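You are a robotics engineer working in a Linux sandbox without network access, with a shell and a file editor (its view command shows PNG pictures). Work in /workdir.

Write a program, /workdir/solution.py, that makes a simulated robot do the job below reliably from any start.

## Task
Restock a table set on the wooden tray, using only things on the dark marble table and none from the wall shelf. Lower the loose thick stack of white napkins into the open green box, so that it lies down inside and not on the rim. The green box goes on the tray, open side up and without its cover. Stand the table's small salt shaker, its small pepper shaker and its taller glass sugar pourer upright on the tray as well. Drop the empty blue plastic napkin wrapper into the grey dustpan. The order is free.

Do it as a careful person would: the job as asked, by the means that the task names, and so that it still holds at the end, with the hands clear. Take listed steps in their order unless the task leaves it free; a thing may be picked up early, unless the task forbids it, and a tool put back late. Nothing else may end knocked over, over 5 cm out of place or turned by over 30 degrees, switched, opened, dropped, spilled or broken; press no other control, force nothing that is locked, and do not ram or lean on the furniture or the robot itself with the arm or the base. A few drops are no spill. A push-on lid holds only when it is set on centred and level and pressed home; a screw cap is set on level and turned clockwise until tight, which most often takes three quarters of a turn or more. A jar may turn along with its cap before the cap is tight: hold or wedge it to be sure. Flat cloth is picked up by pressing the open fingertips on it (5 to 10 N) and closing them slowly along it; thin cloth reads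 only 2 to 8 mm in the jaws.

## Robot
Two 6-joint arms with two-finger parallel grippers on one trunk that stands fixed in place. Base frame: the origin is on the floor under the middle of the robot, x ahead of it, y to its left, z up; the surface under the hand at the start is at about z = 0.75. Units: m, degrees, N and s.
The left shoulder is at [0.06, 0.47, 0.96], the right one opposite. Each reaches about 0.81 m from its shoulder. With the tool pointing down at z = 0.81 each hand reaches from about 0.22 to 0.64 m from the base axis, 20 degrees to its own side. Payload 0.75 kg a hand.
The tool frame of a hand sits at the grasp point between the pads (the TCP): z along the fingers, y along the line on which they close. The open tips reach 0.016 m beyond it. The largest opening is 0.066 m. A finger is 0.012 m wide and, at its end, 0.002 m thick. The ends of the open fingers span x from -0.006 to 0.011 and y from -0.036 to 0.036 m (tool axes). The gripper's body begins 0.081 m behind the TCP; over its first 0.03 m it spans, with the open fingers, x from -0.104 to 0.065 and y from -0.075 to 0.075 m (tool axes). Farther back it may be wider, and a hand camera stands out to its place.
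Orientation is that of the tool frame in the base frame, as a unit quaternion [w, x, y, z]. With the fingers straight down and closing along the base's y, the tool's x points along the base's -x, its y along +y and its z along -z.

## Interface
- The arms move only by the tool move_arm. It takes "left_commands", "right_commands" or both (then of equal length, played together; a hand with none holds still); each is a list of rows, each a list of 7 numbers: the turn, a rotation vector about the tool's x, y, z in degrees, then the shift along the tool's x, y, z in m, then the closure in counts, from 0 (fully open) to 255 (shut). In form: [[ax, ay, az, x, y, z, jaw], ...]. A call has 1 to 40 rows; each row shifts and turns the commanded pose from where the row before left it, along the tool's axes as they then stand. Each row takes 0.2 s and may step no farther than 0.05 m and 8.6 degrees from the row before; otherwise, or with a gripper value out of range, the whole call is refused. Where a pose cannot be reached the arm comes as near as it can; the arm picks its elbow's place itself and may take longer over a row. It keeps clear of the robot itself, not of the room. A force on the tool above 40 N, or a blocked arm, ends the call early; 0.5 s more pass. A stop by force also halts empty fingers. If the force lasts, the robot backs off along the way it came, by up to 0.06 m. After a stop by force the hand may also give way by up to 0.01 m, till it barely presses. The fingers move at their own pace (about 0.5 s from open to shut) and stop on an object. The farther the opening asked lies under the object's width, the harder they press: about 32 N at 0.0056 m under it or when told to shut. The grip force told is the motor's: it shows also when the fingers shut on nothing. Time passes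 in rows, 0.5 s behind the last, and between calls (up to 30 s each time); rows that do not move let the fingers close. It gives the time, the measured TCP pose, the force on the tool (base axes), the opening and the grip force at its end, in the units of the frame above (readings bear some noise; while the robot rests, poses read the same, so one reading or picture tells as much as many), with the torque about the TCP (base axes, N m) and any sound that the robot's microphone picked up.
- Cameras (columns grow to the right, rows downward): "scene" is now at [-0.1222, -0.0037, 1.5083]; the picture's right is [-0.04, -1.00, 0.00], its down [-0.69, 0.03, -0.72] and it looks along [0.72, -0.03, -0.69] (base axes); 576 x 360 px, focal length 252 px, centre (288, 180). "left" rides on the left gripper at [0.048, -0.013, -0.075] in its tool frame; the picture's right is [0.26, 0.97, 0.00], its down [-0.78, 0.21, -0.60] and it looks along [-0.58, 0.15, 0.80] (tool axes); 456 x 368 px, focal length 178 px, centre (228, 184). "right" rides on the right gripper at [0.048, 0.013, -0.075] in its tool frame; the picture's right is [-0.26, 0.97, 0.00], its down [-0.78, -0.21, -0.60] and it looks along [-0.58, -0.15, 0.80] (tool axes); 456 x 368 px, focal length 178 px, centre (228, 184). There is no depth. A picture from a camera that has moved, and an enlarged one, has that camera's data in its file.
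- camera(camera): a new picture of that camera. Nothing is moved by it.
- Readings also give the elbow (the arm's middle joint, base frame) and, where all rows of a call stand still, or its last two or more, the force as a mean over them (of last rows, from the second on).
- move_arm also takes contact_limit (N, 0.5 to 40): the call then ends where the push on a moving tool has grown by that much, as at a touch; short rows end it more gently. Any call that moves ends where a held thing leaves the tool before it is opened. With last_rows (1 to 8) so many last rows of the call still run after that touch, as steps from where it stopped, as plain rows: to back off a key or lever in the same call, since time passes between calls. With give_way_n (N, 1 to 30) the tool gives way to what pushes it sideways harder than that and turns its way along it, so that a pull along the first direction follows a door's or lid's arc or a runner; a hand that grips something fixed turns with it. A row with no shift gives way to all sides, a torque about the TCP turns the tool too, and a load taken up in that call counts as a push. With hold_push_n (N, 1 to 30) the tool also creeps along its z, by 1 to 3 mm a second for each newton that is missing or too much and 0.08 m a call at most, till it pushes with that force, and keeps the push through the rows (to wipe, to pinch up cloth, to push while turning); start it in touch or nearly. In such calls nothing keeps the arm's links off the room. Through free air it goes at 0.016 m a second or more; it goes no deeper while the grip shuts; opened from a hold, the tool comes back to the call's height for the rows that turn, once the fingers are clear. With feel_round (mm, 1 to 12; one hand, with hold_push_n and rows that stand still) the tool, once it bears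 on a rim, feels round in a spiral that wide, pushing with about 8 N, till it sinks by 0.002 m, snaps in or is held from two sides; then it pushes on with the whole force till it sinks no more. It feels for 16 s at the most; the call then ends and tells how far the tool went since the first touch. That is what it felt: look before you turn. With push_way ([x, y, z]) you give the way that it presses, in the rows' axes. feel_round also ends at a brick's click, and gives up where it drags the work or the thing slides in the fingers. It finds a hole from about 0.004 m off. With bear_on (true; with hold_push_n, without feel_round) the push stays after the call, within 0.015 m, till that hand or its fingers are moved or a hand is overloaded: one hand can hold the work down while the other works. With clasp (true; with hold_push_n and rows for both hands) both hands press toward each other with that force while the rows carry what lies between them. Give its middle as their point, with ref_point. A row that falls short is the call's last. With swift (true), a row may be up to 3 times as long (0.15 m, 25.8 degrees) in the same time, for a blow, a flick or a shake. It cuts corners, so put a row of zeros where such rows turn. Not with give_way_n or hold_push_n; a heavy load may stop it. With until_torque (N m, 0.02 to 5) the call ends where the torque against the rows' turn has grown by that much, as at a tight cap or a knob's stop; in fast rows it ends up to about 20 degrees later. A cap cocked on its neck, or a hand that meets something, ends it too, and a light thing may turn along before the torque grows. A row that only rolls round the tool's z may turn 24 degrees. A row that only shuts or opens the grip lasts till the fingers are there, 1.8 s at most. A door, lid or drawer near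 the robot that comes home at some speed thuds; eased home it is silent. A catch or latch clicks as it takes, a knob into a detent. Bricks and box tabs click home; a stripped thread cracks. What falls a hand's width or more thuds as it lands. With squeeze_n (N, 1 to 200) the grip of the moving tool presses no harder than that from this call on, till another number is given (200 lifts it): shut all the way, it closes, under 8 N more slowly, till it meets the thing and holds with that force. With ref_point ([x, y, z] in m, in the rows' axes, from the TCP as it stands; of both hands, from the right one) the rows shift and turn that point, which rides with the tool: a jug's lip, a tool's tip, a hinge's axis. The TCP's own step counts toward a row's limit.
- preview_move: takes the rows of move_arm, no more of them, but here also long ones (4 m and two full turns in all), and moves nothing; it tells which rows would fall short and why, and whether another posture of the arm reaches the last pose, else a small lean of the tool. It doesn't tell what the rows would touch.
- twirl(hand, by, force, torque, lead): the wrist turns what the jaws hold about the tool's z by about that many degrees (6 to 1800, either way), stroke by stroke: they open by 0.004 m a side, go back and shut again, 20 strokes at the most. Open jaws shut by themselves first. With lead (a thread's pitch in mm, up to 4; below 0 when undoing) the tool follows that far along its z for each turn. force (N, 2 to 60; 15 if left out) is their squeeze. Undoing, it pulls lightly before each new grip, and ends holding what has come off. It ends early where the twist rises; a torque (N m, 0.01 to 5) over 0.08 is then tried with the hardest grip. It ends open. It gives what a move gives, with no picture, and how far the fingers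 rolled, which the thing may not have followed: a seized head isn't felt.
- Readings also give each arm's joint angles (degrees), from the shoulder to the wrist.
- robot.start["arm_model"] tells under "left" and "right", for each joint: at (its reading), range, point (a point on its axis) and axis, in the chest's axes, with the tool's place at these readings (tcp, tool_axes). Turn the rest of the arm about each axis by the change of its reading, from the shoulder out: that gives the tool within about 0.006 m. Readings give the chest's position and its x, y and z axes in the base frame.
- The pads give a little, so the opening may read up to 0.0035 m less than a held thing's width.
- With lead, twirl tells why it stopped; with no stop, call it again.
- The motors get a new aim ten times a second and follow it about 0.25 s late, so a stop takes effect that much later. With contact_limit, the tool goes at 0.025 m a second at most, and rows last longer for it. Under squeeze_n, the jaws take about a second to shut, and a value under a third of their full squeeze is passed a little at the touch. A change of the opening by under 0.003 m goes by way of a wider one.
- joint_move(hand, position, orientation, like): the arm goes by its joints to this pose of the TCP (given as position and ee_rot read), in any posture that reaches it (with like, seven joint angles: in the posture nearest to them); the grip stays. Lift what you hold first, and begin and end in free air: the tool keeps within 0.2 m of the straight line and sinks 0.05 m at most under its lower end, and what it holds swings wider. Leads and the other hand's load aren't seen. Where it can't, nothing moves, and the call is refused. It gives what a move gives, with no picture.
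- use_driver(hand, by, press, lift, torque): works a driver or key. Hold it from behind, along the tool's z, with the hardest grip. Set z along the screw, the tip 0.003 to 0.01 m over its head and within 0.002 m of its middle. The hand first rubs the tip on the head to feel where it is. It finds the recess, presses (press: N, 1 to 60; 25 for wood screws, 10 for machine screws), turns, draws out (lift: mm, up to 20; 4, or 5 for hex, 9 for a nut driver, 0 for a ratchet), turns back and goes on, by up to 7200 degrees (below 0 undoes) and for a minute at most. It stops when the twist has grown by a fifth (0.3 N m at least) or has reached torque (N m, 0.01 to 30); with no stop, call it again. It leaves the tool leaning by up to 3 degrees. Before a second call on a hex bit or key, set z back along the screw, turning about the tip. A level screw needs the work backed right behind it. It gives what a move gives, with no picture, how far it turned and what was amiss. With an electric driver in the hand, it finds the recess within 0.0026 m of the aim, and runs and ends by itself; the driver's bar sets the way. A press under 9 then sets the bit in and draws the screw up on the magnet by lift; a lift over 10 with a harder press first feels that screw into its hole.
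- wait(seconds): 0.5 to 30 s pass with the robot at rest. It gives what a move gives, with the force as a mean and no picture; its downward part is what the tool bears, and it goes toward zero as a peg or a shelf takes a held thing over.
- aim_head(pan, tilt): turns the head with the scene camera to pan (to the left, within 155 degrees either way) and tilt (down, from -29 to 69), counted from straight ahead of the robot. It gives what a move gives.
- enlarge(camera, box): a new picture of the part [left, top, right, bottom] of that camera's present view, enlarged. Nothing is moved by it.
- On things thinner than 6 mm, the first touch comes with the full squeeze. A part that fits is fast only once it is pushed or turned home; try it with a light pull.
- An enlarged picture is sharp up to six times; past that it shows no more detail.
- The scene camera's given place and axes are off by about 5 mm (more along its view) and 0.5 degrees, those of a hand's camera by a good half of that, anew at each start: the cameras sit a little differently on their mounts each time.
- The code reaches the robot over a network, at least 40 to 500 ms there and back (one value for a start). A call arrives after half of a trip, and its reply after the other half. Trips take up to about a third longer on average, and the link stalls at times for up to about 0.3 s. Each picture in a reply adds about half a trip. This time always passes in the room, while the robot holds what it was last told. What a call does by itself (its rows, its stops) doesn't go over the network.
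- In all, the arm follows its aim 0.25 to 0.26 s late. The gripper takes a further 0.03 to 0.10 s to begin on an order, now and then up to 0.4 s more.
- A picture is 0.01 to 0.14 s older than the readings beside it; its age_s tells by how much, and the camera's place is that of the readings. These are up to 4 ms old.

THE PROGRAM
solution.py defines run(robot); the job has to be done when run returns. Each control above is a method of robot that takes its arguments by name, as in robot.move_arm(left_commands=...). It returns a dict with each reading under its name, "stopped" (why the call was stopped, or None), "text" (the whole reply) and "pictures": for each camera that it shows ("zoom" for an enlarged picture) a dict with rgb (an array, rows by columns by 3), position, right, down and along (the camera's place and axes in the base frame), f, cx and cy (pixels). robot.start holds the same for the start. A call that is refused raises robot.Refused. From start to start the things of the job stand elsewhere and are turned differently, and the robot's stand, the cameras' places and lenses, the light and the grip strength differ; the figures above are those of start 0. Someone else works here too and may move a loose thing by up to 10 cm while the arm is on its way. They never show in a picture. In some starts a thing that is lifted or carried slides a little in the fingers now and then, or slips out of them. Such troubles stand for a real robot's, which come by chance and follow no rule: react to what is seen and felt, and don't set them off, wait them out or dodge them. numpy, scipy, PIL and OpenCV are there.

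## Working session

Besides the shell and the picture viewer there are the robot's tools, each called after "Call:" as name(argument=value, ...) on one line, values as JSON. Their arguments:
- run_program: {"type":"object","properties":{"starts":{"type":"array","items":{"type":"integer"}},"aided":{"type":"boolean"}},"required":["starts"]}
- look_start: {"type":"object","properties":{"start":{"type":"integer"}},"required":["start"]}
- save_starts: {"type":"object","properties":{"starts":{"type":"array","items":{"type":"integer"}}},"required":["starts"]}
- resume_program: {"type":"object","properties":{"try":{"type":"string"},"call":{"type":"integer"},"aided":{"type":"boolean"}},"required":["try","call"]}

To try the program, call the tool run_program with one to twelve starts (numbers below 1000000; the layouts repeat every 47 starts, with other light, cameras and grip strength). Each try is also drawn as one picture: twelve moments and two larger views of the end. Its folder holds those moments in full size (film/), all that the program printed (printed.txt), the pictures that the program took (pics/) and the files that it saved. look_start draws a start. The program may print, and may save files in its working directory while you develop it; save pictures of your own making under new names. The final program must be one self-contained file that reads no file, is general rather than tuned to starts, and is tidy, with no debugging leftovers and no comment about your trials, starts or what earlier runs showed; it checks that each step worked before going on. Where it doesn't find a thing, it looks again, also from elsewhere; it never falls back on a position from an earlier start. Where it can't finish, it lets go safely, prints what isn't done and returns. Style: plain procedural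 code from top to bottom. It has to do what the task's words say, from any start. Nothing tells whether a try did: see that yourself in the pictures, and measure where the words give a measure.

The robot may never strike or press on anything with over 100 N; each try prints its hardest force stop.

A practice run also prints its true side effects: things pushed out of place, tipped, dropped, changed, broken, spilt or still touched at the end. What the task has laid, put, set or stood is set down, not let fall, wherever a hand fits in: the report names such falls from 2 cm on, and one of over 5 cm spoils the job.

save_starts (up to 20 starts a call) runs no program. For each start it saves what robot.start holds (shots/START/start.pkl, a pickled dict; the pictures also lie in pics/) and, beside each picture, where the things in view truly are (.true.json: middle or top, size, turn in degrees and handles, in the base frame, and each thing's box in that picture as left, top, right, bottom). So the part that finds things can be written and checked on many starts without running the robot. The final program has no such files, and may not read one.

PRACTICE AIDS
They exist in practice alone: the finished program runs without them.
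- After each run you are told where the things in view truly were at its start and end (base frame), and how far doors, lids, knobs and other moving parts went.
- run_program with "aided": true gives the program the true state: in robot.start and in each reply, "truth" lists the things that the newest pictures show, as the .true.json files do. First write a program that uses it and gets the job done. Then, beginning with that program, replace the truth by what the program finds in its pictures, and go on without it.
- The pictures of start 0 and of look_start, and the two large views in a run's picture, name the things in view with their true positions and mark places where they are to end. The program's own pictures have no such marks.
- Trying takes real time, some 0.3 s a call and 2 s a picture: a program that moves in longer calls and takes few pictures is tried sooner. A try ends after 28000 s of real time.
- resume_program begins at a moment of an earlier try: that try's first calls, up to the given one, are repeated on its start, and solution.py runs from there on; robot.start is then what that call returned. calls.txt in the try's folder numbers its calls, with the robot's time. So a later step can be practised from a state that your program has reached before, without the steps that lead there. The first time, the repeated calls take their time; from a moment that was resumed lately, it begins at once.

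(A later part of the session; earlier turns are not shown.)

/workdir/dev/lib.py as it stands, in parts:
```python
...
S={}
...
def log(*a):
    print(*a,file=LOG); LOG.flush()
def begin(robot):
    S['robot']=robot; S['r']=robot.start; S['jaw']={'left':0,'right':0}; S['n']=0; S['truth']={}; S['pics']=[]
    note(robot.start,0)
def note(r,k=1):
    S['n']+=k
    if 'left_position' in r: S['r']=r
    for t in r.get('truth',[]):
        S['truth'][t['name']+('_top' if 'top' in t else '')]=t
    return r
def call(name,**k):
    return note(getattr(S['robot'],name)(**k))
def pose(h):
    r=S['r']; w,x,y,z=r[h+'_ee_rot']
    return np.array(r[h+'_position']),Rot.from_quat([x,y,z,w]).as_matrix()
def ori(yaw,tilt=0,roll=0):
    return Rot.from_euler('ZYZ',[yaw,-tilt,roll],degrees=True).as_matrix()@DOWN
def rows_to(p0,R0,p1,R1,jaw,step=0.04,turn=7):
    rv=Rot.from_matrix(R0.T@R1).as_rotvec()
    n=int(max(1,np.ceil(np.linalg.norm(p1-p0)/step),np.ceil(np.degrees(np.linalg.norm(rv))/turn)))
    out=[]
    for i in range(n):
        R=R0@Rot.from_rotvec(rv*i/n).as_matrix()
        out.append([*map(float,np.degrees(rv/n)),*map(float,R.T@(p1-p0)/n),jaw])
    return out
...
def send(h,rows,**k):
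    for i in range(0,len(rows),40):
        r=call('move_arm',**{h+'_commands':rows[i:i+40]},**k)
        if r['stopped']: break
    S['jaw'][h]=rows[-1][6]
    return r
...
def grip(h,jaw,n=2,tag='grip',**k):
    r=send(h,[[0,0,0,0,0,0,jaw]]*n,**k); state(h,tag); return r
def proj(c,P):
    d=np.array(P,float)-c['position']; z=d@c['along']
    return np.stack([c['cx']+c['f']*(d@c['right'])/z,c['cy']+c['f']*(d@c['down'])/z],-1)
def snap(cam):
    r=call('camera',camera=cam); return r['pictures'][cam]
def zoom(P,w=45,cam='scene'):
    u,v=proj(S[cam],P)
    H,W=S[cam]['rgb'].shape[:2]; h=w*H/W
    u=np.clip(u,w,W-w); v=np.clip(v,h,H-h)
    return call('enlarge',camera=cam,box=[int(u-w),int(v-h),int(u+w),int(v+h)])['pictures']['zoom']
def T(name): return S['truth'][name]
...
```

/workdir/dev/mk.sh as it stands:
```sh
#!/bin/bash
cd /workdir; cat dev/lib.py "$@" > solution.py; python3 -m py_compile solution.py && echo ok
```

View /workdir/dev/g.png

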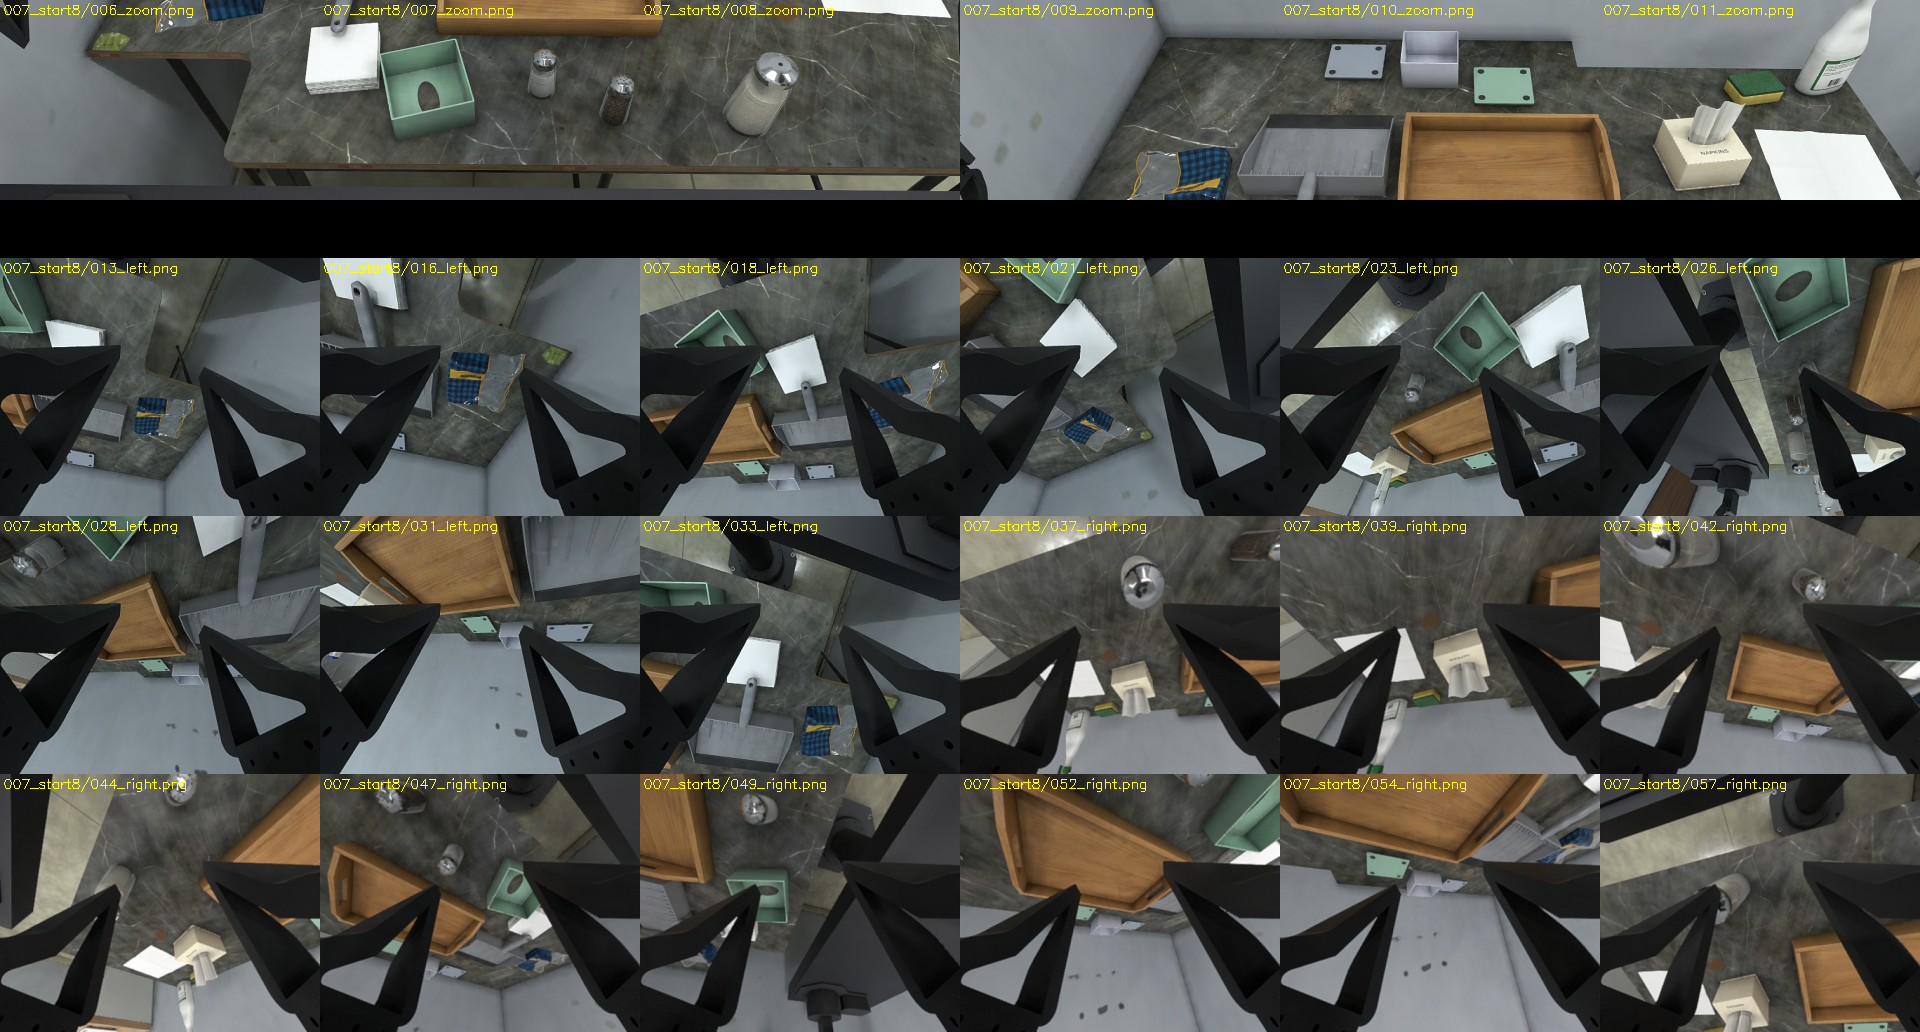

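```bash
cd /workdir; cat > dev/reg.py <<'E'
TABLE=0.75
RES=0.0015
X0,Y0,NX,NY=0.08,-0.80,600,1040
def axes(c): return np.array([c['right'],c['down'],c['along']],float)
def stitch(scene,tiles):
    k=tiles[0]['f']/scene['f']
    H,W=scene['rgb'].shape[:2]
    c=dict(tiles[0],cx=scene['cx']*k,cy=scene['cy']*k)
    size=(int(W*k),int(H*k))
    big=cv2.warpAffine(scene['rgb'],np.array([[k,0,(k-1)/2],[0,k,(k-1)/2]]),size,flags=cv2.INTER_CUBIC)
    for t in tiles:
        M=np.array([[1,0,c['cx']-t['cx']],[0,1,c['cy']-t['cy']]],float)
        cv2.warpAffine(t['rgb'],M,size,dst=big,flags=cv2.INTER_LINEAR,borderMode=cv2.BORDER_TRANSPARENT)
    c['rgb']=big
    return c
def ortho(c,img,z=TABLE):
    X,Y=np.meshgrid(X0+RES*np.arange(NX),Y0+RES*np.arange(NY),indexing='ij')
    d=(np.stack([X,Y,np.full_like(X,z)],-1)-c['position'])@axes(c).T
    w=np.maximum(d[...,2],1e-3)
    u=(c['cx']-.5+c['f']*d[...,0]/w).astype('f4'); v=(c['cy']-.5+c['f']*d[...,1]/w).astype('f4')
    return cv2.remap(img,np.clip(u,-9,9999),np.clip(v,-9,9999),cv2.INTER_LINEAR),w
def marble(c,shield=None):
    rgb=c['rgb'].astype('f4')
    if shield is not None: rgb=rgb*(~shield)[...,None]
    im,depth=ortho(c,rgb)
    sm=cv2.GaussianBlur(im,(0,0),2.0)
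    g=sm.mean(2); sat=(sm.max(2)-sm.min(2))/(g+1)
    ok=(g>8)&(sat<0.3)
    if c['f']<200: ok&=depth<0.45
    mid=np.median(g[ok]) if ok.any() else 1
    ok&=(g>0.55*mid)&(g<1.7*mid)
    ok=cv2.erode(ok.astype('u1'),np.ones((7,7),'u1')).astype('f4')
    L=np.log(im.mean(2)+5)
    bl=lambda s:cv2.GaussianBlur(L*ok,(0,0),s)/(cv2.GaussianBlur(ok,(0,0),s)+1e-4)
    band=(bl(1.1)-bl(5))*ok
    rms=np.sqrt(cv2.GaussianBlur(band**2,(0,0),10)/(cv2.GaussianBlur(ok,(0,0),10)+1e-4))
    return np.clip(band/(rms+0.006),-2.5,2.5),ok
def moved(c,x):
    A=axes(c)@Rot.from_rotvec(x[3:]).as_matrix().T
    return dict(c,position=c['position']+x[:3],right=A[0],down=A[1],along=A[2])
def cast(c,uv,z):
    uv=np.asarray(uv,float)
    d=np.stack([(uv[...,0]-c['cx'])/c['f'],(uv[...,1]-c['cy'])/c['f'],np.ones(uv.shape[:-1])],-1)@axes(c)
    return c['position']+d*((z-c['position'][2])/d[...,2])[...,None]
def register(c,ref,shield=None,reach=34,dbg=False):
    from scipy.optimize import least_squares
    A,okA=ref
    for rad,half in((reach,22),(8,16),(4,16)):
        B,okB=marble(c,shield)
        src,dst=[],[]
        cover=cv2.blur(okB,(2*half,2*half))
        m=half+rad
        for i in range(m,NX-m,12):
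            for j in range(m,NY-m,12):
                if cover[i,j]<0.6: continue
                r=cv2.matchTemplate(A[i-m:i+m,j-m:j+m],B[i-half:i+half,j-half:j+half],cv2.TM_CCORR)/(4*half*half*cover[i,j])
                a,b=np.unravel_index(r.argmax(),r.shape)
                if r[a,b]<0.15 or not(0<a<2*rad and 0<b<2*rad): continue
                da=(r[a+1,b]-r[a-1,b])/(2*(2*r[a,b]-r[a+1,b]-r[a-1,b])+1e-9)
                db=(r[a,b+1]-r[a,b-1])/(2*(2*r[a,b]-r[a,b+1]-r[a,b-1])+1e-9)
                src.append((i-.5,j-.5)); dst.append((i-.5+a+da-rad,j-.5+b+db-rad))
        if len(src)<12: return None
        src,dst=np.array(src),np.array(dst)
        H,inl=cv2.findHomography(src,dst,cv2.RANSAC,2.0 if rad>8 else 1.0,maxIters=5000)
        if H is None or inl.sum()<12: return None
        inl=inl.ravel()>0
        w=lambda p:np.c_[X0+RES*p[:,0],Y0+RES*p[:,1],np.full(len(p),TABLE)]
        uv=proj(c,w(src[inl])); P=w(dst[inl])
        f=lambda x:np.r_[(cast(moved(c,x),uv,TABLE)-P)[:,:2].ravel()/0.001,x[:3]/0.03,x[3:]/0.1]
        s=least_squares(f,np.zeros(6),loss='soft_l1')
        c=moved(c,s.x)
        cov=np.linalg.inv(s.jac.T@s.jac)
        if dbg: print('   ',len(src),inl.sum(),np.round(s.x[:3]*1000,1),np.round(np.degrees(s.x[3:]),2),'rms',np.round(np.sqrt(np.mean(s.fun**2)),2))
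    c['n']=int(inl.sum()); c['of']=len(src); c['cov']=cov; c['rms']=np.sqrt(np.mean(s.fun**2))
    return c
E
cat > dev/t_reg.py <<'E'
import sys,time,os
os.chdir('/tmp')
exec(open('/workdir/dev/lib.py').read()); exec(open('/workdir/dev/reg.py').read())
for run in sys.argv[1:]:
    D=pickle.load(open(f'/workdir/runs/{run}/data.pkl','rb'))
    sc=stitch(D['scene'],D['tiles']); ref=marble(sc)
    o,_=ortho(sc,sc['rgb']); cv2.imwrite('/workdir/dev/o.png',np.vstack([o[::-1,::-1,::-1],np.repeat((ref[0]*50+128).astype('u1')[::-1,::-1,None],3,2)]))
    res=[]
    for h in('left','right'):
        st=np.array([c['rgb'].mean(2) for hh,r,c in D['views'] if hh==h])
        shield=cv2.dilate((st.max(0)<45).astype('u1'),np.ones((5,5)))>0
        for hh,r,c in D['views']:
            if hh!=h: continue
            t=time.time(); k=register(c,ref,shield)
            if k is None: print(h,'none'); continue
            dR=axes(k).T@axes(c)
            tcp=k['position']+dR@(np.array(r[h+'_position'])-c['position'])
            print(h,np.array(r[h+'_position']).round(2),'n',k['n'],k['of'],'rms %.2f'%k['rms'],'dtcp',np.round(1000*(tcp-r[h+'_position']),1),'drot',np.round(np.degrees(Rot.from_matrix(dR).as_rotvec()),2),'sd',np.round(np.sqrt(np.diag(k['cov']))[:3]*1000,1),'%.1fs'%(time.time()-t))
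            res.append((h,r,c,k))
    pickle.dump(res,open(f'/workdir/runs/{run}/reg.pkl','wb'))
E
python3 dev/t_reg.py 007_start21 007_start6 007_start8
```

```text
left [0.32 0.4  0.98] n 145 174 rms 0.42 dtcp [ 7.  -5.8  6.4] drot [-4.6   1.03  4.57] sd [1.  0.4 0.6] 0.6s
left [0.45 0.45 0.96] n 202 262 rms 0.45 dtcp [10.8 -3.9  5.9] drot [-4.85  0.37  4.54] sd [0.3 0.3 0.3] 0.5s
left [0.35 0.26 0.95] n 168 233 rms 0.55 dtcp [ 6.3 -3.4  6.6] drot [-3.64  2.8   4.77] sd [0.3 0.3 0.2] 0.5s
left [0.35 0.25 0.96] n 156 196 rms 0.44 dtcp [ 4.9 -2.8  7. ] drot [-3.69  2.63  4.63] sd [0.3 0.4 0.3] 0.5s
left [0.3  0.05 0.97] n 175 209 rms 0.39 dtcp [ 4.5 -0.9  7.7] drot [-2.35  4.19  3.69] sd [0.4 0.4 0.4] 0.5s
left [0.3  0.05 0.96] n 140 151 rms 0.33 dtcp [ 3.4 -1.8  8.3] drot [-2.1   3.85  3.89] sd [1.2 0.5 0.6] 0.4s
left [0.45 0.15 0.96] n 181 215 rms 0.55 dtcp [9.3 1.2 7. ] drot [-4.26  3.51  4.35] sd [0.3 0.2 0.2] 0.6s
left [0.55 0.1  0.98] n 93 144 rms 0.58 dtcp [12.6  4.5  6.4] drot [-5.    3.7   3.31] sd [0.7 0.7 0.8] 0.4s
left [0.31 0.3  0.95] n 274 396 rms 0.50 dtcp [ 8.4 -5.2  8.8] drot [-3.3   2.19  4.74] sd [0.2 0.2 0.1] 0.7s
right [ 0.32 -0.4   0.98] n 389 410 rms 0.31 dtcp [-2.5 -1.4  6.1] drot [ 1.43 -0.54 -3.95] sd [0.3 0.2 0.1] 0.6s
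right [ 0.45 -0.45  0.96] n 268 287 rms 0.39 dtcp [-0.8 -4.5  5.8] drot [ 1.2  -0.88 -3.99] sd [0.3 0.3 0.2] 0.5s
right [ 0.35 -0.25  0.96] n 326 357 rms 0.33 dtcp [-2.6 -2.4  6.3] drot [ 1.58  0.04 -4.  ] sd [0.2 0.2 0.1] 0.5s
right [ 0.35 -0.25  0.96] n 228 249 rms 0.32 dtcp [0.5 2.  6.1] drot [ 1.63  0.17 -3.92] sd [0.5 0.4 0.4] 0.5s
right [ 0.3  -0.05  0.97] n 282 312 rms 0.33 dtcp [-3.1 -1.9  7.2] drot [ 1.65  0.82 -3.72] sd [0.2 0.3 0.2] 0.5s
right [ 0.3  -0.05  0.96] n 118 144 rms 0.42 dtcp [ 0.7 -2.8  8.1] drot [ 1.18  0.67 -4.02] sd [1.  1.3 0.6] 0.4s
right [ 0.45 -0.14  0.95] n 193 221 rms 0.33 dtcp [-1.2 -5.8  6.3] drot [ 2.39  0.82 -3.92] sd [0.2 0.2 0.2] 0.5s
right [ 0.54 -0.11  0.99] n 125 140 rms 0.38 dtcp [ 2.  -6.1  4.8] drot [ 2.72  1.03 -3.69] sd [0.4 0.8 0.6] 0.4s
right [ 0.31 -0.3   0.95] n 479 544 rms 0.44 dtcp [-0.1  0.1  6.9] drot [ 0.59 -0.08 -4.04] sd [0.1 0.2 0.1] 0.6s
left [0.32 0.41 0.98] n 135 198 rms 0.44 dtcp [ -2.9 -16.1  -6.1] drot [ 0.6  -0.81 -2.71] sd [0.7 0.4 0.4] 0.5s
left [0.45 0.45 0.96] n 242 287 rms 0.70 dtcp [ -5.4 -17.3  -5.2] drot [ 0.47 -0.3  -3.13] sd [0.3 0.4 0.3] 0.5s
left [0.35 0.26 0.95] n 205 256 rms 0.62 dtcp [ -3.  -15.9  -5.1] drot [ 0.28 -0.84 -2.85] sd [0.2 0.2 0.2] 0.5s
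left [0.35 0.25 0.96] n 177 209 rms 0.47 dtcp [  0.2 -11.2  -4.3] drot [ 0.2  -0.52 -2.95] sd [0.3 0.4 0.2] 0.5s
left [0.3  0.05 0.97] n 170 210 rms 0.54 dtcp [ -2.7 -14.2  -4.7] drot [-0.13 -1.16 -2.61] sd [0.3 0.5 0.4] 0.5s
left [0.3  0.05 0.96] n 100 146 rms 0.63 dtcp [ -8.5 -12.3  -4.3] drot [-0.21 -1.32 -2.42] sd [1.  0.5 0.5] 0.4s
left [0.45 0.15 0.96] n 247 284 rms 0.50 dtcp [ -6.2 -17.   -4. ] drot [ 0.93 -1.68 -2.52] sd [0.2 0.2 0.2] 0.5s
left [0.55 0.11 0.98] n 104 129 rms 0.44 dtcp [ -8.1 -16.2  -1.8] drot [ 1.38 -1.6  -2.04] sd [0.6 0.9 0.9] 0.4s
left [0.31 0.29 0.95] n 369 450 rms 0.60 dtcp [ -1.7 -14.1  -7.4] drot [-0.42 -0.85 -2.95] sd [0.2 0.2 0.2] 0.7s
right [ 0.33 -0.4   0.98] n 322 354 rms 0.52 dtcp [  1.6 -12.9  -2.9] drot [-4.72 -0.19  3.66] sd [0.4 0.3 0.2] 0.5s
right [ 0.45 -0.45  0.96] n 187 217 rms 0.73 dtcp [ -1.3 -10.5  -3.2] drot [-4.59  0.67  3.81] sd [0.4 0.4 0.3] 0.4s
right [ 0.35 -0.25  0.95] n 152 186 rms 0.43 dtcp [  1.3 -10.2  -4.9] drot [-3.97 -1.8   3.61] sd [0.9 0.9 0.3] 0.5s
right [ 0.35 -0.25  0.95] n 212 240 rms 0.63 dtcp [ -1.6 -10.6  -7.2] drot [-4.4  -2.25  4.02] sd [0.5 0.3 0.4] 0.5s
right [ 0.3  -0.05  0.97] n 151 181 rms 0.51 dtcp [ 0.8 -7.3 -5.3] drot [-3.02 -3.07  2.67] sd [0.3 0.4 0.4] 0.4s
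right [ 0.3  -0.05  0.96] n 171 210 rms 0.64 dtcp [ 0.7 -7.2 -8.1] drot [-2.41 -2.87  3.  ] sd [0.3 0.3 0.3] 0.5s
right [ 0.45 -0.15  0.95] n 133 135 rms 0.40 dtcp [-5.  -3.1 -6.7] drot [-4.11 -2.28  3.41] sd [0.5 0.5 0.4] 0.4s
right [ 0.55 -0.1   0.99] n 115 151 rms 0.44 dtcp [-8.1 -3.  -5.6] drot [-4.33 -1.83  3.05] sd [0.5 1.1 0.7] 0.5s
right [ 0.31 -0.29  0.95] n 424 470 rms 0.63 dtcp [  0.4 -13.2  -6.4] drot [-3.97 -1.33  4.11] sd [0.1 0.2 0.2] 0.6s
left [0.32 0.4  0.98] n 168 211 rms 0.40 dtcp [11.4  4.   6.7] drot [-2.37  3.12  2.21] sd [0.7 0.6 0.4] 0.5s
left [0.45 0.45 0.96] n 177 234 rms 0.66 dtcp [12.4  5.9  5.7] drot [-3.04  2.22  2.15] sd [0.3 0.3 0.3] 0.5s
left [0.35 0.26 0.95] n 222 254 rms 0.58 dtcp [8.2 6.5 4.3] drot [-1.37  3.66  2.17] sd [0.3 0.2 0.2] 0.5s
left [0.35 0.25 0.96] n 199 228 rms 0.51 dtcp [8.  9.8 2.8] drot [-0.97  3.44  2.27] sd [0.3 0.3 0.3] 0.5s
left [0.3  0.05 0.97] n 157 191 rms 0.49 dtcp [7.1 9.5 3.3] drot [0.1  4.03 1.42] sd [0.5 0.3 0.4] 0.5s
left [0.3  0.05 0.96] n 104 125 rms 0.37 dtcp [4.9 9.3 4.6] drot [0.25 4.67 1.36] sd [1.4 0.7 0.8] 0.4s
left [0.45 0.15 0.95] n 182 238 rms 0.49 dtcp [9.6 9.1 3. ] drot [-1.4   3.86  1.94] sd [0.3 0.3 0.3] 0.5s
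left [0.55 0.1  0.98] n 136 154 rms 0.35 dtcp [12.2 12.7  2.4] drot [-1.89  3.81  1.04] sd [0.5 0.5 0.5] 0.4s
left [0.31 0.29 0.95] n 266 344 rms 0.65 dtcp [9.6 4.9 7.2] drot [-1.7   3.27  2.12] sd [0.2 0.2 0.2] 0.6s
right [ 0.32 -0.4   0.98] n 392 416 rms 0.49 dtcp [ 6.2  2.1 -7.2] drot [-1.   -1.44  0.25] sd [0.3 0.2 0.2] 0.6s
right [ 0.45 -0.45  0.96] n 276 315 rms 0.51 dtcp [ 6.1  2.4 -6.8] drot [-1.21 -1.05  0.18] sd [0.4 0.3 0.2] 0.5s
right [ 0.35 -0.26  0.95] n 269 312 rms 0.40 dtcp [ 8.3  4.6 -6.2] drot [-0.34 -1.64  0.45] sd [0.3 0.3 0.2] 0.5s
right [ 0.35 -0.25  0.96] n 276 303 rms 0.46 dtcp [ 6.8 -0.8 -5.1] drot [-0.59 -1.38  0.43] sd [0.2 0.3 0.3] 0.5s
right [ 0.3  -0.05  0.97] n 158 183 rms 0.40 dtcp [ 8.6  7.3 -4.6] drot [ 0.27 -1.78  0.06] sd [0.8 0.5 0.5] 0.5s
right [ 0.3  -0.05  0.96] n 125 151 rms 0.42 dtcp [ 3.3  9.1 -4.4] drot [ 0.26 -1.5   0.02] sd [0.4 0.4 0.5] 0.5s
right [ 0.45 -0.15  0.95] n 111 123 rms 0.44 dtcp [ 9.5  7.8 -3.5] drot [-0.24 -1.61  0.4 ] sd [0.3 0.7 0.3] 0.4s
right [ 0.55 -0.11  0.99] n 88 111 rms 0.37 dtcp [10.9  6.6 -1.4] drot [-0.19 -1.58  0.2 ] sd [0.6 1.  0.5] 0.4s
right [ 0.31 -0.29  0.95] n 386 434 rms 0.57 dtcp [ 6.1  2.  -8.4] drot [-0.77 -1.46  0.41] sd [0.1 0.2 0.2] 0.6s
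```

View /workdir/dev/o.png

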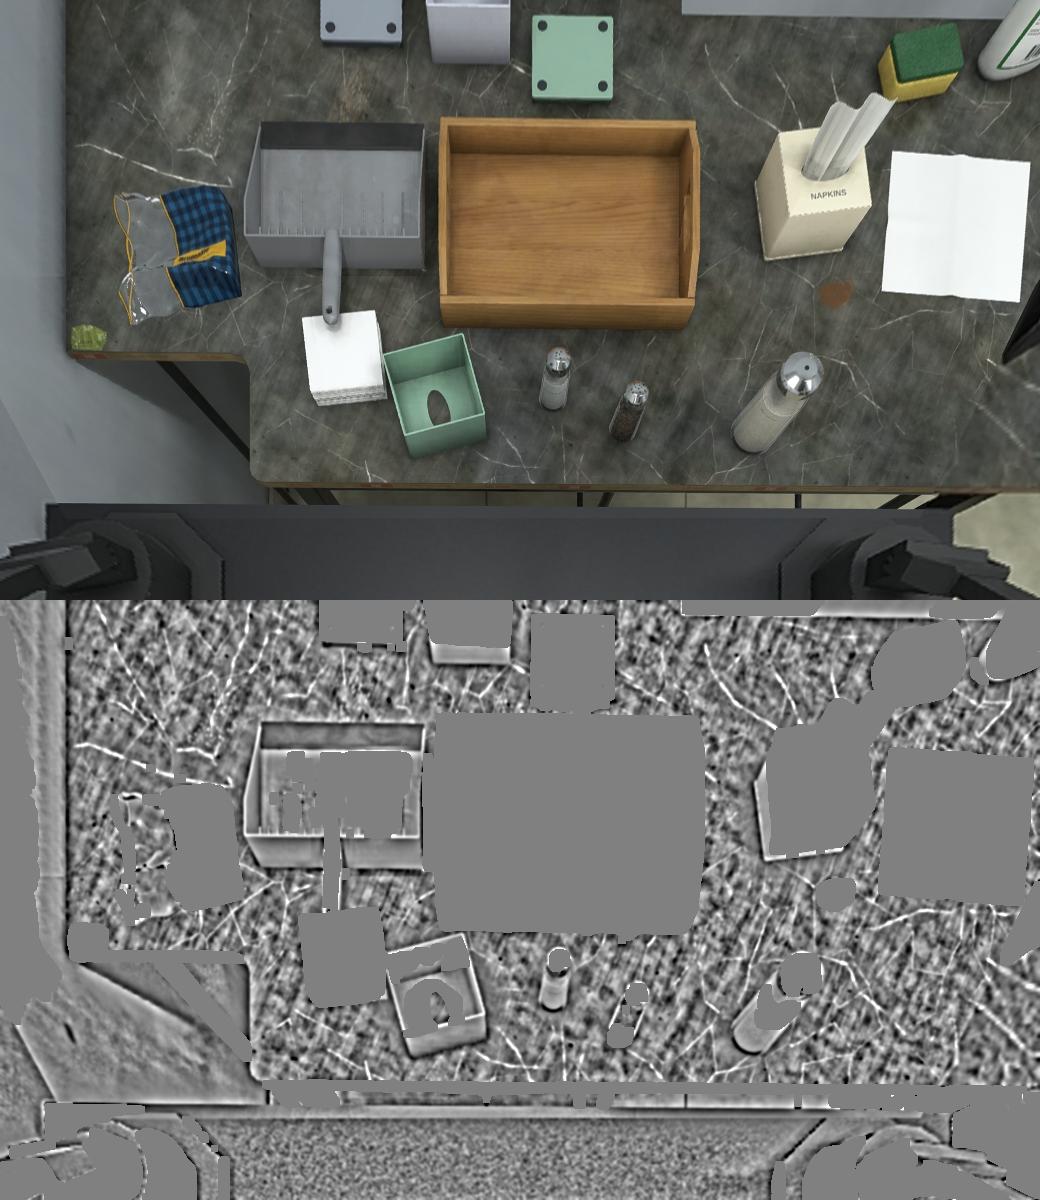

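```bash
cd /workdir; cat > dev/t_fit.py <<'E'
import sys,time,os
os.chdir('/tmp')
exec(open('/workdir/dev/lib.py').read()); exec(open('/workdir/dev/reg.py').read())
J6=[0,1,3,4,5,6]
def fk(m,q):
    R=np.eye(3); t=np.zeros(3); ax=[];pt=[]
    for j in J6:
        a=np.array(m['axis'][j]); a=a/np.linalg.norm(a); p=np.array(m['point'][j])+[0,0,.96]
        ax.append(R@a); pt.append(R@p+t)
        Q=Rot.from_rotvec(a*np.radians(q[j]-m['at'][j])).as_matrix()
        t=t+R@(p-Q@p); R=R@Q
    return R@(np.array(m['tcp'])+[0,0,.96])+t,R@np.array(m['tool_axes']).T,np.array(ax),np.array(pt)
def feats(m,q):
    p,R,ax,pt=fk(m,q)
    J=np.vstack([np.cross(ax,p-pt).T,ax.T])
    g=np.array([0,0,-1.])
    com=[(pt[1]+pt[2])/2,(pt[2]+pt[4])/2,(pt[4]+p)/2]; mass=[0.8,0.7,0.9]
    tau=np.zeros(6)
    for j,first in((1,0),(2,1),(3,2),(4,2)):
        tau[j]=sum(mass[k]*9.8*ax[j]@np.cross(com[k]-pt[j],g) for k in range(first,3))
    sk=lambda v:np.cross(np.eye(3),v).T
    W=np.block([[np.eye(3),sk(p-[-.13,0,1.5])],[np.zeros((3,3)),np.eye(3)]])
    Tt=np.block([[R,0*R],[0*R,R]])
    return np.hstack([J,(J*tau)[:,1:5],W,Tt])
d=np.radians
prior=np.r_[[d(2.5)]*6,d(.2),d(.4),d(1),d(1),[.006]*3,[d(.5)]*3,[.003]*3,[d(.4)]*3]
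for run in sys.argv[1:]:
    D=pickle.load(open(f'/workdir/runs/{run}/data.pkl','rb')); res=pickle.load(open(f'/workdir/runs/{run}/reg.pkl','rb'))
    for h in('left','right'):
        m=D['start']['arm_model'][h]; A=[];b=[];fe=[]
        for hh,r,c,k in res:
            if hh!=h: continue
            dR=axes(k).T@axes(c); p=np.array(r[h+'_position'])
            e=np.r_[k['position']+dR@(p-c['position'])-p,Rot.from_matrix(dR).as_rotvec()]
            w=np.r_[[1/.001]*3,[1/d(.2)]*3]
            A.append(feats(m,r[h+'_joint angles'])*w[:,None]); b.append(e*w); fe.append(fk(m,r[h+'_joint angles'])[0]-p)
        def fit(idx):
            AA=np.vstack([A[i] for i in idx])*prior; bb=np.concatenate([b[i] for i in idx])
            return prior*np.linalg.solve(AA.T@AA+np.eye(len(prior)),AA.T@bb)
        x=fit(range(len(A)))
        loo=np.array([b[i]-A[i]@fit([j for j in range(len(A)) if j!=i]) for i in range(len(A))])
        two=np.array([b[i]-A[i]@fit([0,4]) for i in range(len(A))])
        print(run,h,'fk err',np.abs(fe).max(0).round(4),'\n  off',np.degrees(x[:6]).round(2),'sag',np.degrees(x[6:10]).round(2),'W',(x[10:13]*1e3).round(1),np.degrees(x[13:16]).round(2),'T',(x[16:19]*1e3).round(1),np.degrees(x[19:]).round(2))
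        print('  loo rms mm',np.sqrt((loo**2).mean(0))[:3].round(1),'deg',(np.sqrt((loo**2).mean(0))[3:]*.2).round(2),' from two: max',np.abs(two).max(0)[:3].round(1),(np.abs(two).max(0)[3:]*.2).round(2))
E
python3 dev/t_fit.py 007_start21 007_start6 007_start8
python3 - <<'E'
import pickle,numpy as np,cv2
rows=[]
for h in('left','right'):
    st=np.array([pickle.load(open(f'/workdir/shots/{s}/start.pkl','rb'))['pictures'][h]['rgb'] for s in range(30)]).astype('f4')
    m=(st.mean(3)<38).mean(0)
    rows.append(np.hstack([np.repeat((m*255)[...,None],3,2),np.clip(st[3]*2,0,255)]))
cv2.imwrite('/workdir/dev/g.png',cv2.resize(np.vstack(rows).astype('u1')[...,::-1],None,fx=1.5,fy=1.5))
E
```

```text
007_start21 left fk err [0.0004 0.0004 0.0004] 
  off [-1.32 -0.26 -1.06  4.5   0.97  2.06] sag [ 0.05  0.07  0.37 -0.32] W [6.8 6.2 2.5] [-0.31 -0.05 -0.19] T [-1.   1.2 -1.1] [ 0.17  0.1  -0.05]
  loo rms mm [1.2 0.6 0.9] deg [0.13 0.17 0.07]  from two: max [2.  1.3 4.1] [0.44 0.32 0.21]
007_start21 right fk err [0.0004 0.0002 0.0004] 
  off [-0.78  0.03 -1.53  1.14 -0.26  2.69] sag [ 0.01  0.15  0.17 -0.27] W [-1.  -2.9  3.8] [ 0.01  0.31 -0.16] T [ 2.7  1.2 -0.6] [-0.01  0.12  0.07]
  loo rms mm [1.6 1.2 1.1] deg [0.22 0.1  0.19]  from two: max [3.2 3.  4.7] [0.4  0.16 0.46]
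007_start6 left fk err [0.0005 0.0004 0.0003] 
  off [ 0.26 -1.51  1.05 -0.86 -0.59 -2.24] sag [ 0.1   0.08  0.13 -0.13] W [ -3.8 -10.   -6.4] [-0.48 -0.17 -0.02] T [-3.2 -3.6 -2.4] [-0.28  0.02  0.06]
  loo rms mm [1.6 1.  1.2] deg [0.15 0.18 0.19]  from two: max [7.9 5.8 4.6] [0.25 0.39 0.41]
007_start6 right fk err [0.0006 0.0006 0.0009] 
  off [ 1.68  1.11  0.62 -4.17  0.44 -0.65] sag [-0.11 -0.24 -0.22  0.83] W [ 0.5 -1.5 -5.1] [-0.57  0.22  0.06] T [-0.2 -1.2 -1.6] [-0.03 -0.32 -0.02]
  loo rms mm [1.6 1.4 1.7] deg [0.24 0.35 0.22]  from two: max [3.8 2.2 3. ] [0.58 0.58 0.27]
007_start8 left fk err [0.0003 0.0004 0.0005] 
  off [-1.13  1.89 -0.81  3.52  2.42  0.23] sag [-0.15 -0.14 -0.07  0.36] W [9.9 8.4 3. ] [ 0.47  0.11 -0.33] T [-2.5  0.2 -0.7] [ 0.34 -0.3  -0.01]
  loo rms mm [0.8 0.8 0.9] deg [0.15 0.15 0.12]  from two: max [1.9 2.4 1.7] [0.3  0.84 0.46]
007_start8 right fk err [0.0005 0.0004 0.0007] 
  off [-0.13 -1.1   0.11 -1.42 -0.47  0.12] sag [ 0.07  0.09  0.14 -0.57] W [ 1.1  4.3 -2.5] [0.25 0.05 0.15] T [-4.5 -0.8  4.3] [ 0.11 -0.24  0.  ]
  loo rms mm [1.3 0.8 0.5] deg [0.08 0.1  0.1 ]  from two: max [4.4 3.8 1.4] [0.29 0.38 0.19]
```

View /workdir/dev/g.png

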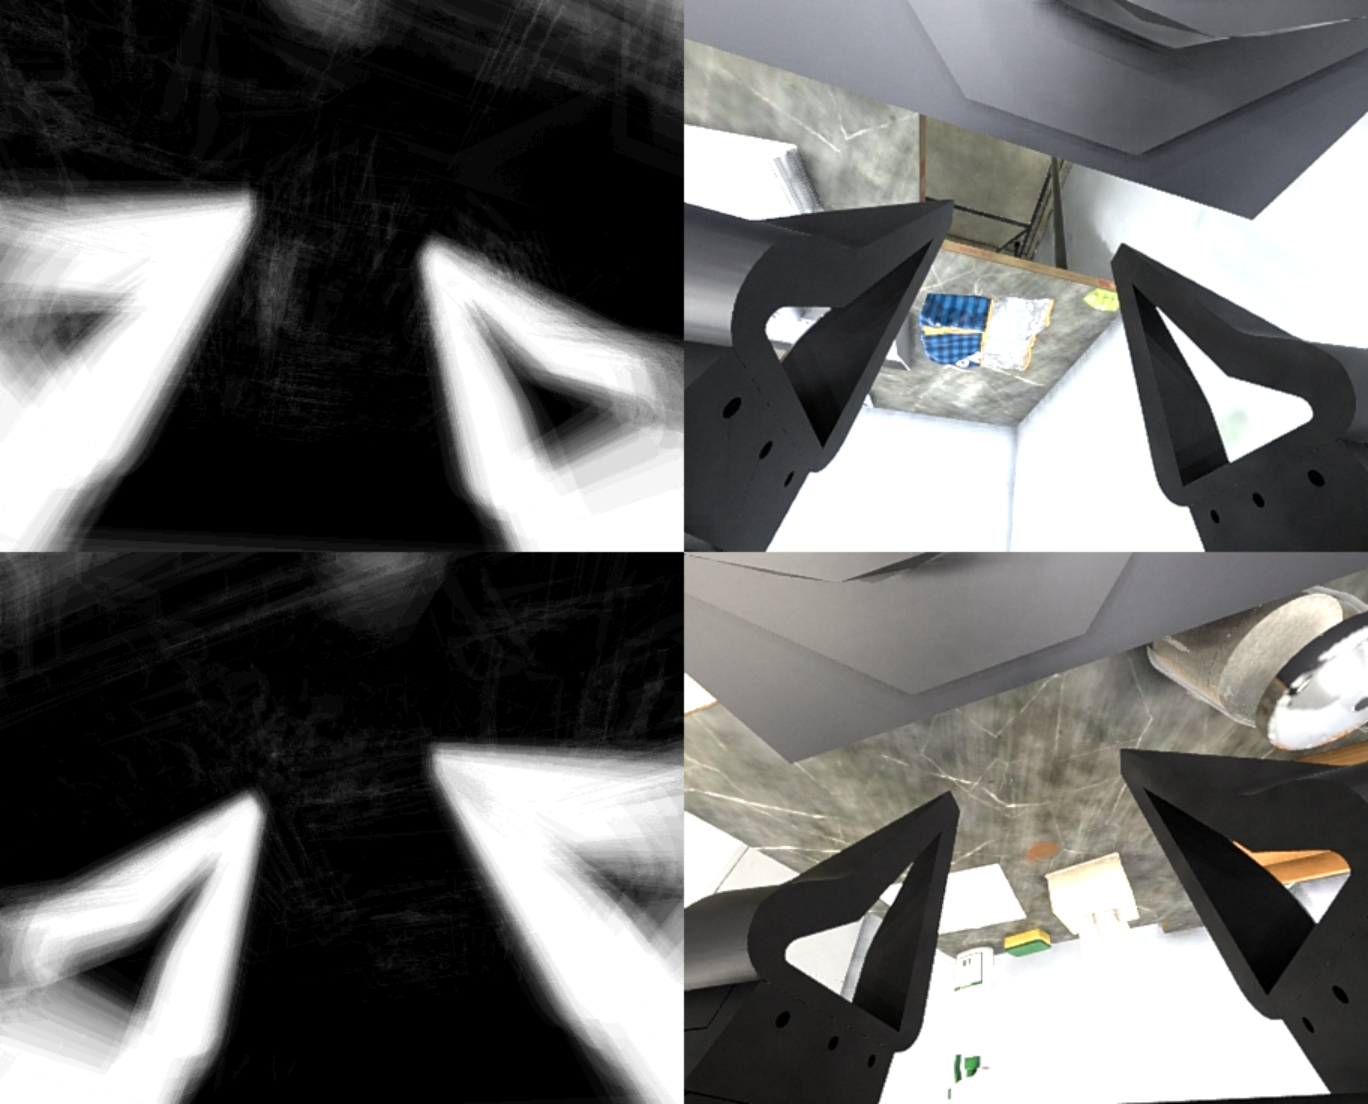

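```bash
cd /workdir
cat > dev/t_mount.py <<'E'
import sys,time,os
os.chdir('/tmp')
exec(open('/workdir/dev/lib.py').read()); exec(open('/workdir/dev/reg.py').read())
from scipy.ndimage import map_coordinates
from scipy.optimize import least_squares,minimize
L0=np.array([[[100,131],[158,132]],[[163,153],[125,228]],[[297,164],[350,190]],[[284,182],[298,255]]],float)
inside=np.array([[130,160],[130,160],[305,195],[305,195]],float)
def fitline(g,l,ins):
    d=(l[1]-l[0])/np.linalg.norm(l[1]-l[0]); n=np.array([-d[1],d[0]]); n*=-np.sign((ins-l[0])@n)
    s=np.linspace(0,1,40)[:,None]
    def sc(a):
        p=l[0]*(1-s)+l[1]*s+n*(a[0]*(1-s)+a[1]*s)-.5
        v=lambda k:map_coordinates(g,(p+k*n).T[::-1],order=1)
        return np.mean(np.minimum((v(1)-v(-1))/(v(2.5)+10),.5))
    best=max(((a,a+b) for a in np.arange(-16,16.1) for b in np.arange(-5,5.1)),key=sc)
    a=minimize(lambda a:-sc(a),best,method='Nelder-Mead',options=dict(initial_simplex=np.array(best)+[[0,0],[.6,0],[0,.6]])).x
    return l+a[:,None]*n,sc(a)
obs=[]
for s in range(30):
    d=pickle.load(open(f'/workdir/shots/{s}/start.pkl','rb')); S['r']=d
    for h in('left','right'):
        c=d['pictures'][h]; p,R=pose(h)
        if s<2: print(R.T@(c['position']-p),(axes(c)@R).ravel())
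        g=c['rgb'].mean(2)
        if h=='right': g=g[:,::-1]
        o=[fitline(g,L0[i],inside[i]) for i in range(4)]
        obs.append((s,h,np.array([a for a,b in o]),[b for a,b in o],R.T@(c['position']-p)*[1,1 if h=='left' else -1,1],axes(c)@R))
pickle.dump(obs,open('/workdir/dev/lines.pkl','wb'))
pos=np.mean([o[4] for o in obs],0); A=np.mean([o[5] for o in obs if o[1]=='left'],0); print(pos,np.std([o[4] for o in obs],0),A)
obs=[o for o in obs if min(o[3])>0.1]; print(len(obs))
cam=dict(position=pos,right=A[0],down=A[1],along=A[2],f=177.5,cx=228,cy=184)
def lines(x):
    top=np.array([[x[0],x[1],-0.02],[x[2],x[3],0.012]]); inn=np.array([[x[4],x[6],0.012],[x[5],x[6],-0.03]])
    m=np.array([1,-1,1]); return np.array([top*m,inn*m,top,inn])
def res(x):
    Ls=lines(x); out=[]
    for i,o in enumerate(obs):
        e=x[7+6*i:13+6*i]; uv=proj(moved(cam,e),Ls)
        d=uv[:,1]-uv[:,0]; n=np.stack([-d[:,1],d[:,0]],1)/np.linalg.norm(d,axis=1)[:,None]
        out+=[(((o[2]-uv[:,:1])*n[:,None]).sum(2)/0.3).ravel(),e[:3]/0.0025,e[3:]/np.radians(.3)]
    return np.concatenate(out+[[(x[6]-0.0335)/0.0003]])
x0=np.r_[.012,.05,.01,.037,-.005,-.008,.033,np.zeros(6*len(obs))]
s=least_squares(res,x0,loss='soft_l1',x_scale=np.r_[[.001]*7,np.tile([.001]*3+[.005]*3,len(obs))],max_nfev=30)
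print(lines(s.x)); E=s.x[7:].reshape(-1,6); print(E.mean(0),E.std(0)); r=s.fun[:-1].reshape(-1,14)[:,:8]*.3; print(np.median(np.abs(r),0),np.sort(np.abs(r).max(1))[-8:])
for o,e in zip(obs,E):
    if o[0] in(21,6,8): print(o[0],o[1],(e[:3]*1000*[1,1 if o[1]=='left' else -1,1]).round(1))
E
python3 dev/t_mount.py
```

```text
[ 0.0479 -0.0118 -0.0736] [ 0.2581  0.9661  0.0002 -0.7759  0.2076 -0.5957 -0.5755  0.1537  0.8031]
[ 0.0469  0.012  -0.0752] [-0.2535  0.9674  0.0006 -0.7761 -0.2031 -0.597  -0.5774 -0.1519  0.8022]
[ 0.0482 -0.0124 -0.0737] [ 0.2566  0.9665  0.0016 -0.7763  0.2071 -0.5955 -0.5759  0.1516  0.8033]
[ 0.0473  0.0127 -0.0754] [-0.2558  0.9667  0.0022 -0.7761 -0.204  -0.5967 -0.5763 -0.1544  0.8025]
[ 0.0481 -0.0128 -0.0745] [0.0007 0.0006 0.0008] [[ 0.2562  0.9666 -0.0002]
 [-0.7756  0.2054 -0.5968]
 [-0.5768  0.1531  0.8024]]
60
[[[ 0.017  -0.0477 -0.02  ]
  [ 0.01   -0.0356  0.012 ]]

 [[-0.0069 -0.0362  0.012 ]
  [-0.0146 -0.0362 -0.03  ]]

 [[ 0.017   0.0477 -0.02  ]
  [ 0.01    0.0356  0.012 ]]

 [[-0.0069  0.0362  0.012 ]
  [-0.0146  0.0362 -0.03  ]]]
[ 0.0001  0.0008  0.      0.0087 -0.     -0.0006] [0.0024 0.0016 0.0027 0.0034 0.0026 0.0036]
[0.1025 0.1323 1.8523 0.2578 0.0963 0.0902 0.3512 0.1804] [2.9572 3.0913 3.1411 3.1416 3.1606 3.1795 3.5842 3.7412]
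6 left [-1.9 -1.6 -0.7]
6 right [ 0.9 -1.9  1.6]
8 left [-2.6  0.6  0. ]
8 right [-3.  -1.3  2.7]
21 left [-0.   1.2 -2.9]
21 right [ 4.4  2.  -3.9]
```

```bash
cd /workdir; cat > dev/kin.py <<'E'
SIDE={'left':1,'right':-1}
SHOULDER=np.array([0.06,-0.47,0.96]); UPPER,FORE,HAND,BEND=0.3059,0.30,0.1997,np.radians(11.31)
FLIP=np.diag([1.,-1.,1.]); R0=np.array([[0,0,1.],[0,1,0],[-1,0,0]])
def rx(a): c,s=np.cos(a),np.sin(a); return np.array([[1,0,0],[0,c,-s],[0,s,c]])
def ry(a): c,s=np.cos(a),np.sin(a); return np.array([[c,0,s],[0,1,0],[-s,0,c]])
def rz(a): c,s=np.cos(a),np.sin(a); return np.array([[c,-s,0],[s,c,0],[0,0,1]])
def forward(h,q):
    A=rz(q[0]); B=A@ry(q[1]+q[2]-np.pi/2); C=B@rx(q[3]); R=C@ry(q[4])@rx(q[5])@R0
    elbow=SHOULDER+A@ry(q[1]+BEND)@[0,0,UPPER]; wrist=elbow+B[:,0]*FORE; p=wrist+R[:,2]*HAND
    ax=np.array([[0,0,1],A[:,1],A[:,1],B[:,0],C[:,1],R[:,2]]); pt=np.array([SHOULDER,SHOULDER,elbow,wrist,wrist,wrist])
    if h=='left': return FLIP@p,FLIP@R@FLIP,-ax@FLIP,pt@FLIP
    return p,R,ax,pt
def inverse(h,p,R):
    if h=='left': p,R=FLIP@p,FLIP@R@FLIP
    w=p-HAND*R[:,2]-SHOULDER; d=np.linalg.norm(w); r=np.hypot(w[0],w[1])
    a=np.arccos(np.clip((UPPER**2+d*d-FORE**2)/(2*UPPER*d),-1,1)); b=np.arccos(np.clip((UPPER**2+FORE**2-d*d)/(2*UPPER*FORE),-1,1))
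    q0=np.arctan2(w[1],w[0]); q1=np.arctan2(r,w[2])-a-BEND; q2=np.pi-b+BEND
    M=(rz(q0)@ry(q1+q2-np.pi/2)).T@R@R0.T
    return np.array([q0,q1,q2,np.arctan2(M[1,0],-M[2,0]),np.arccos(np.clip(M[0,0],-1,1)),np.arctan2(M[0,1],M[0,2])])
def jacobian(h,q):
    p,R,ax,pt=forward(h,q); return np.vstack([np.cross(ax,p-pt).T,ax.T])
E
cat > dev/exp4.py <<'E'
def run(robot):
    begin(robot); out={'start':robot.start,'log':[],'pics':[]}
    rng=np.random.default_rng(1)
    cmd={h:pose(h) for h in SIDE}
    def mv(h,p,R,jaw=0,step=0.04):
        send(h,rows_to(*cmd[h],np.array(p),R,jaw,step)); cmd[h]=(np.array(p),R)
        out['log'].append((h,cmd[h],{k:v for k,v in S['r'].items() if k not in('truth','text')}))
    mv('right',[0.22,-0.49,1.06],ori(0)); mv('left',[0.22,0.49,1.06],ori(0))
    for h,s in SIDE.items():
        for i in range(9):
            p=np.array([rng.uniform(.28,.5),s*rng.uniform(.1,.45),rng.uniform(.95,1.05)]); o=np.array([rng.uniform(-60,30)*s,rng.uniform(0,30),rng.uniform(-40,40)])
            mv(h,p,ori(*o))
            for k in range(3):
                p=p+rng.normal(size=3)*[.003,.003,.012]; mv(h,p,ori(*o),step=0.01)
        if h=='left':
            c=np.array(T('napkin stack')['centre'])
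            mv(h,[c[0]+.01,c[1]-.005,0.95],ori(0));mv(h,[c[0]+.01,c[1]-.005,0.83],ori(0))
            for jaw in(0,130,255):
                mv(h,cmd[h][0],cmd[h][1],jaw); grip(h,jaw,3)
                out['pics'].append((S['r']['left_opening'],snap(h),call('enlarge',camera=h,box=[76,80,380,325])['pictures']['zoom']))
            mv(h,[c[0]+.01,c[1]-.005,0.95],ori(0))
        mv(h,[0.22,s*0.49,1.06],ori(0))
    h='right'
    mv(h,[0.35,-0.15,1.1],ori(0)); mv(h,[0.35,-0.1,1.15],ori(0,-45)); S['scene']=snap('scene'); zoom([.35,-.1,1.17],60)
    mv(h,[0.35,-0.1,1.15],ori(90,0)); mv(h,[0.35,-0.1,1.15],ori(0,-45,-90)); zoom([.35,-.1,1.17],60)
    pickle.dump(out,open('data.pkl','wb'))
E
dev/mk.sh dev/kin.py dev/exp4.py
```

```text
ok
```

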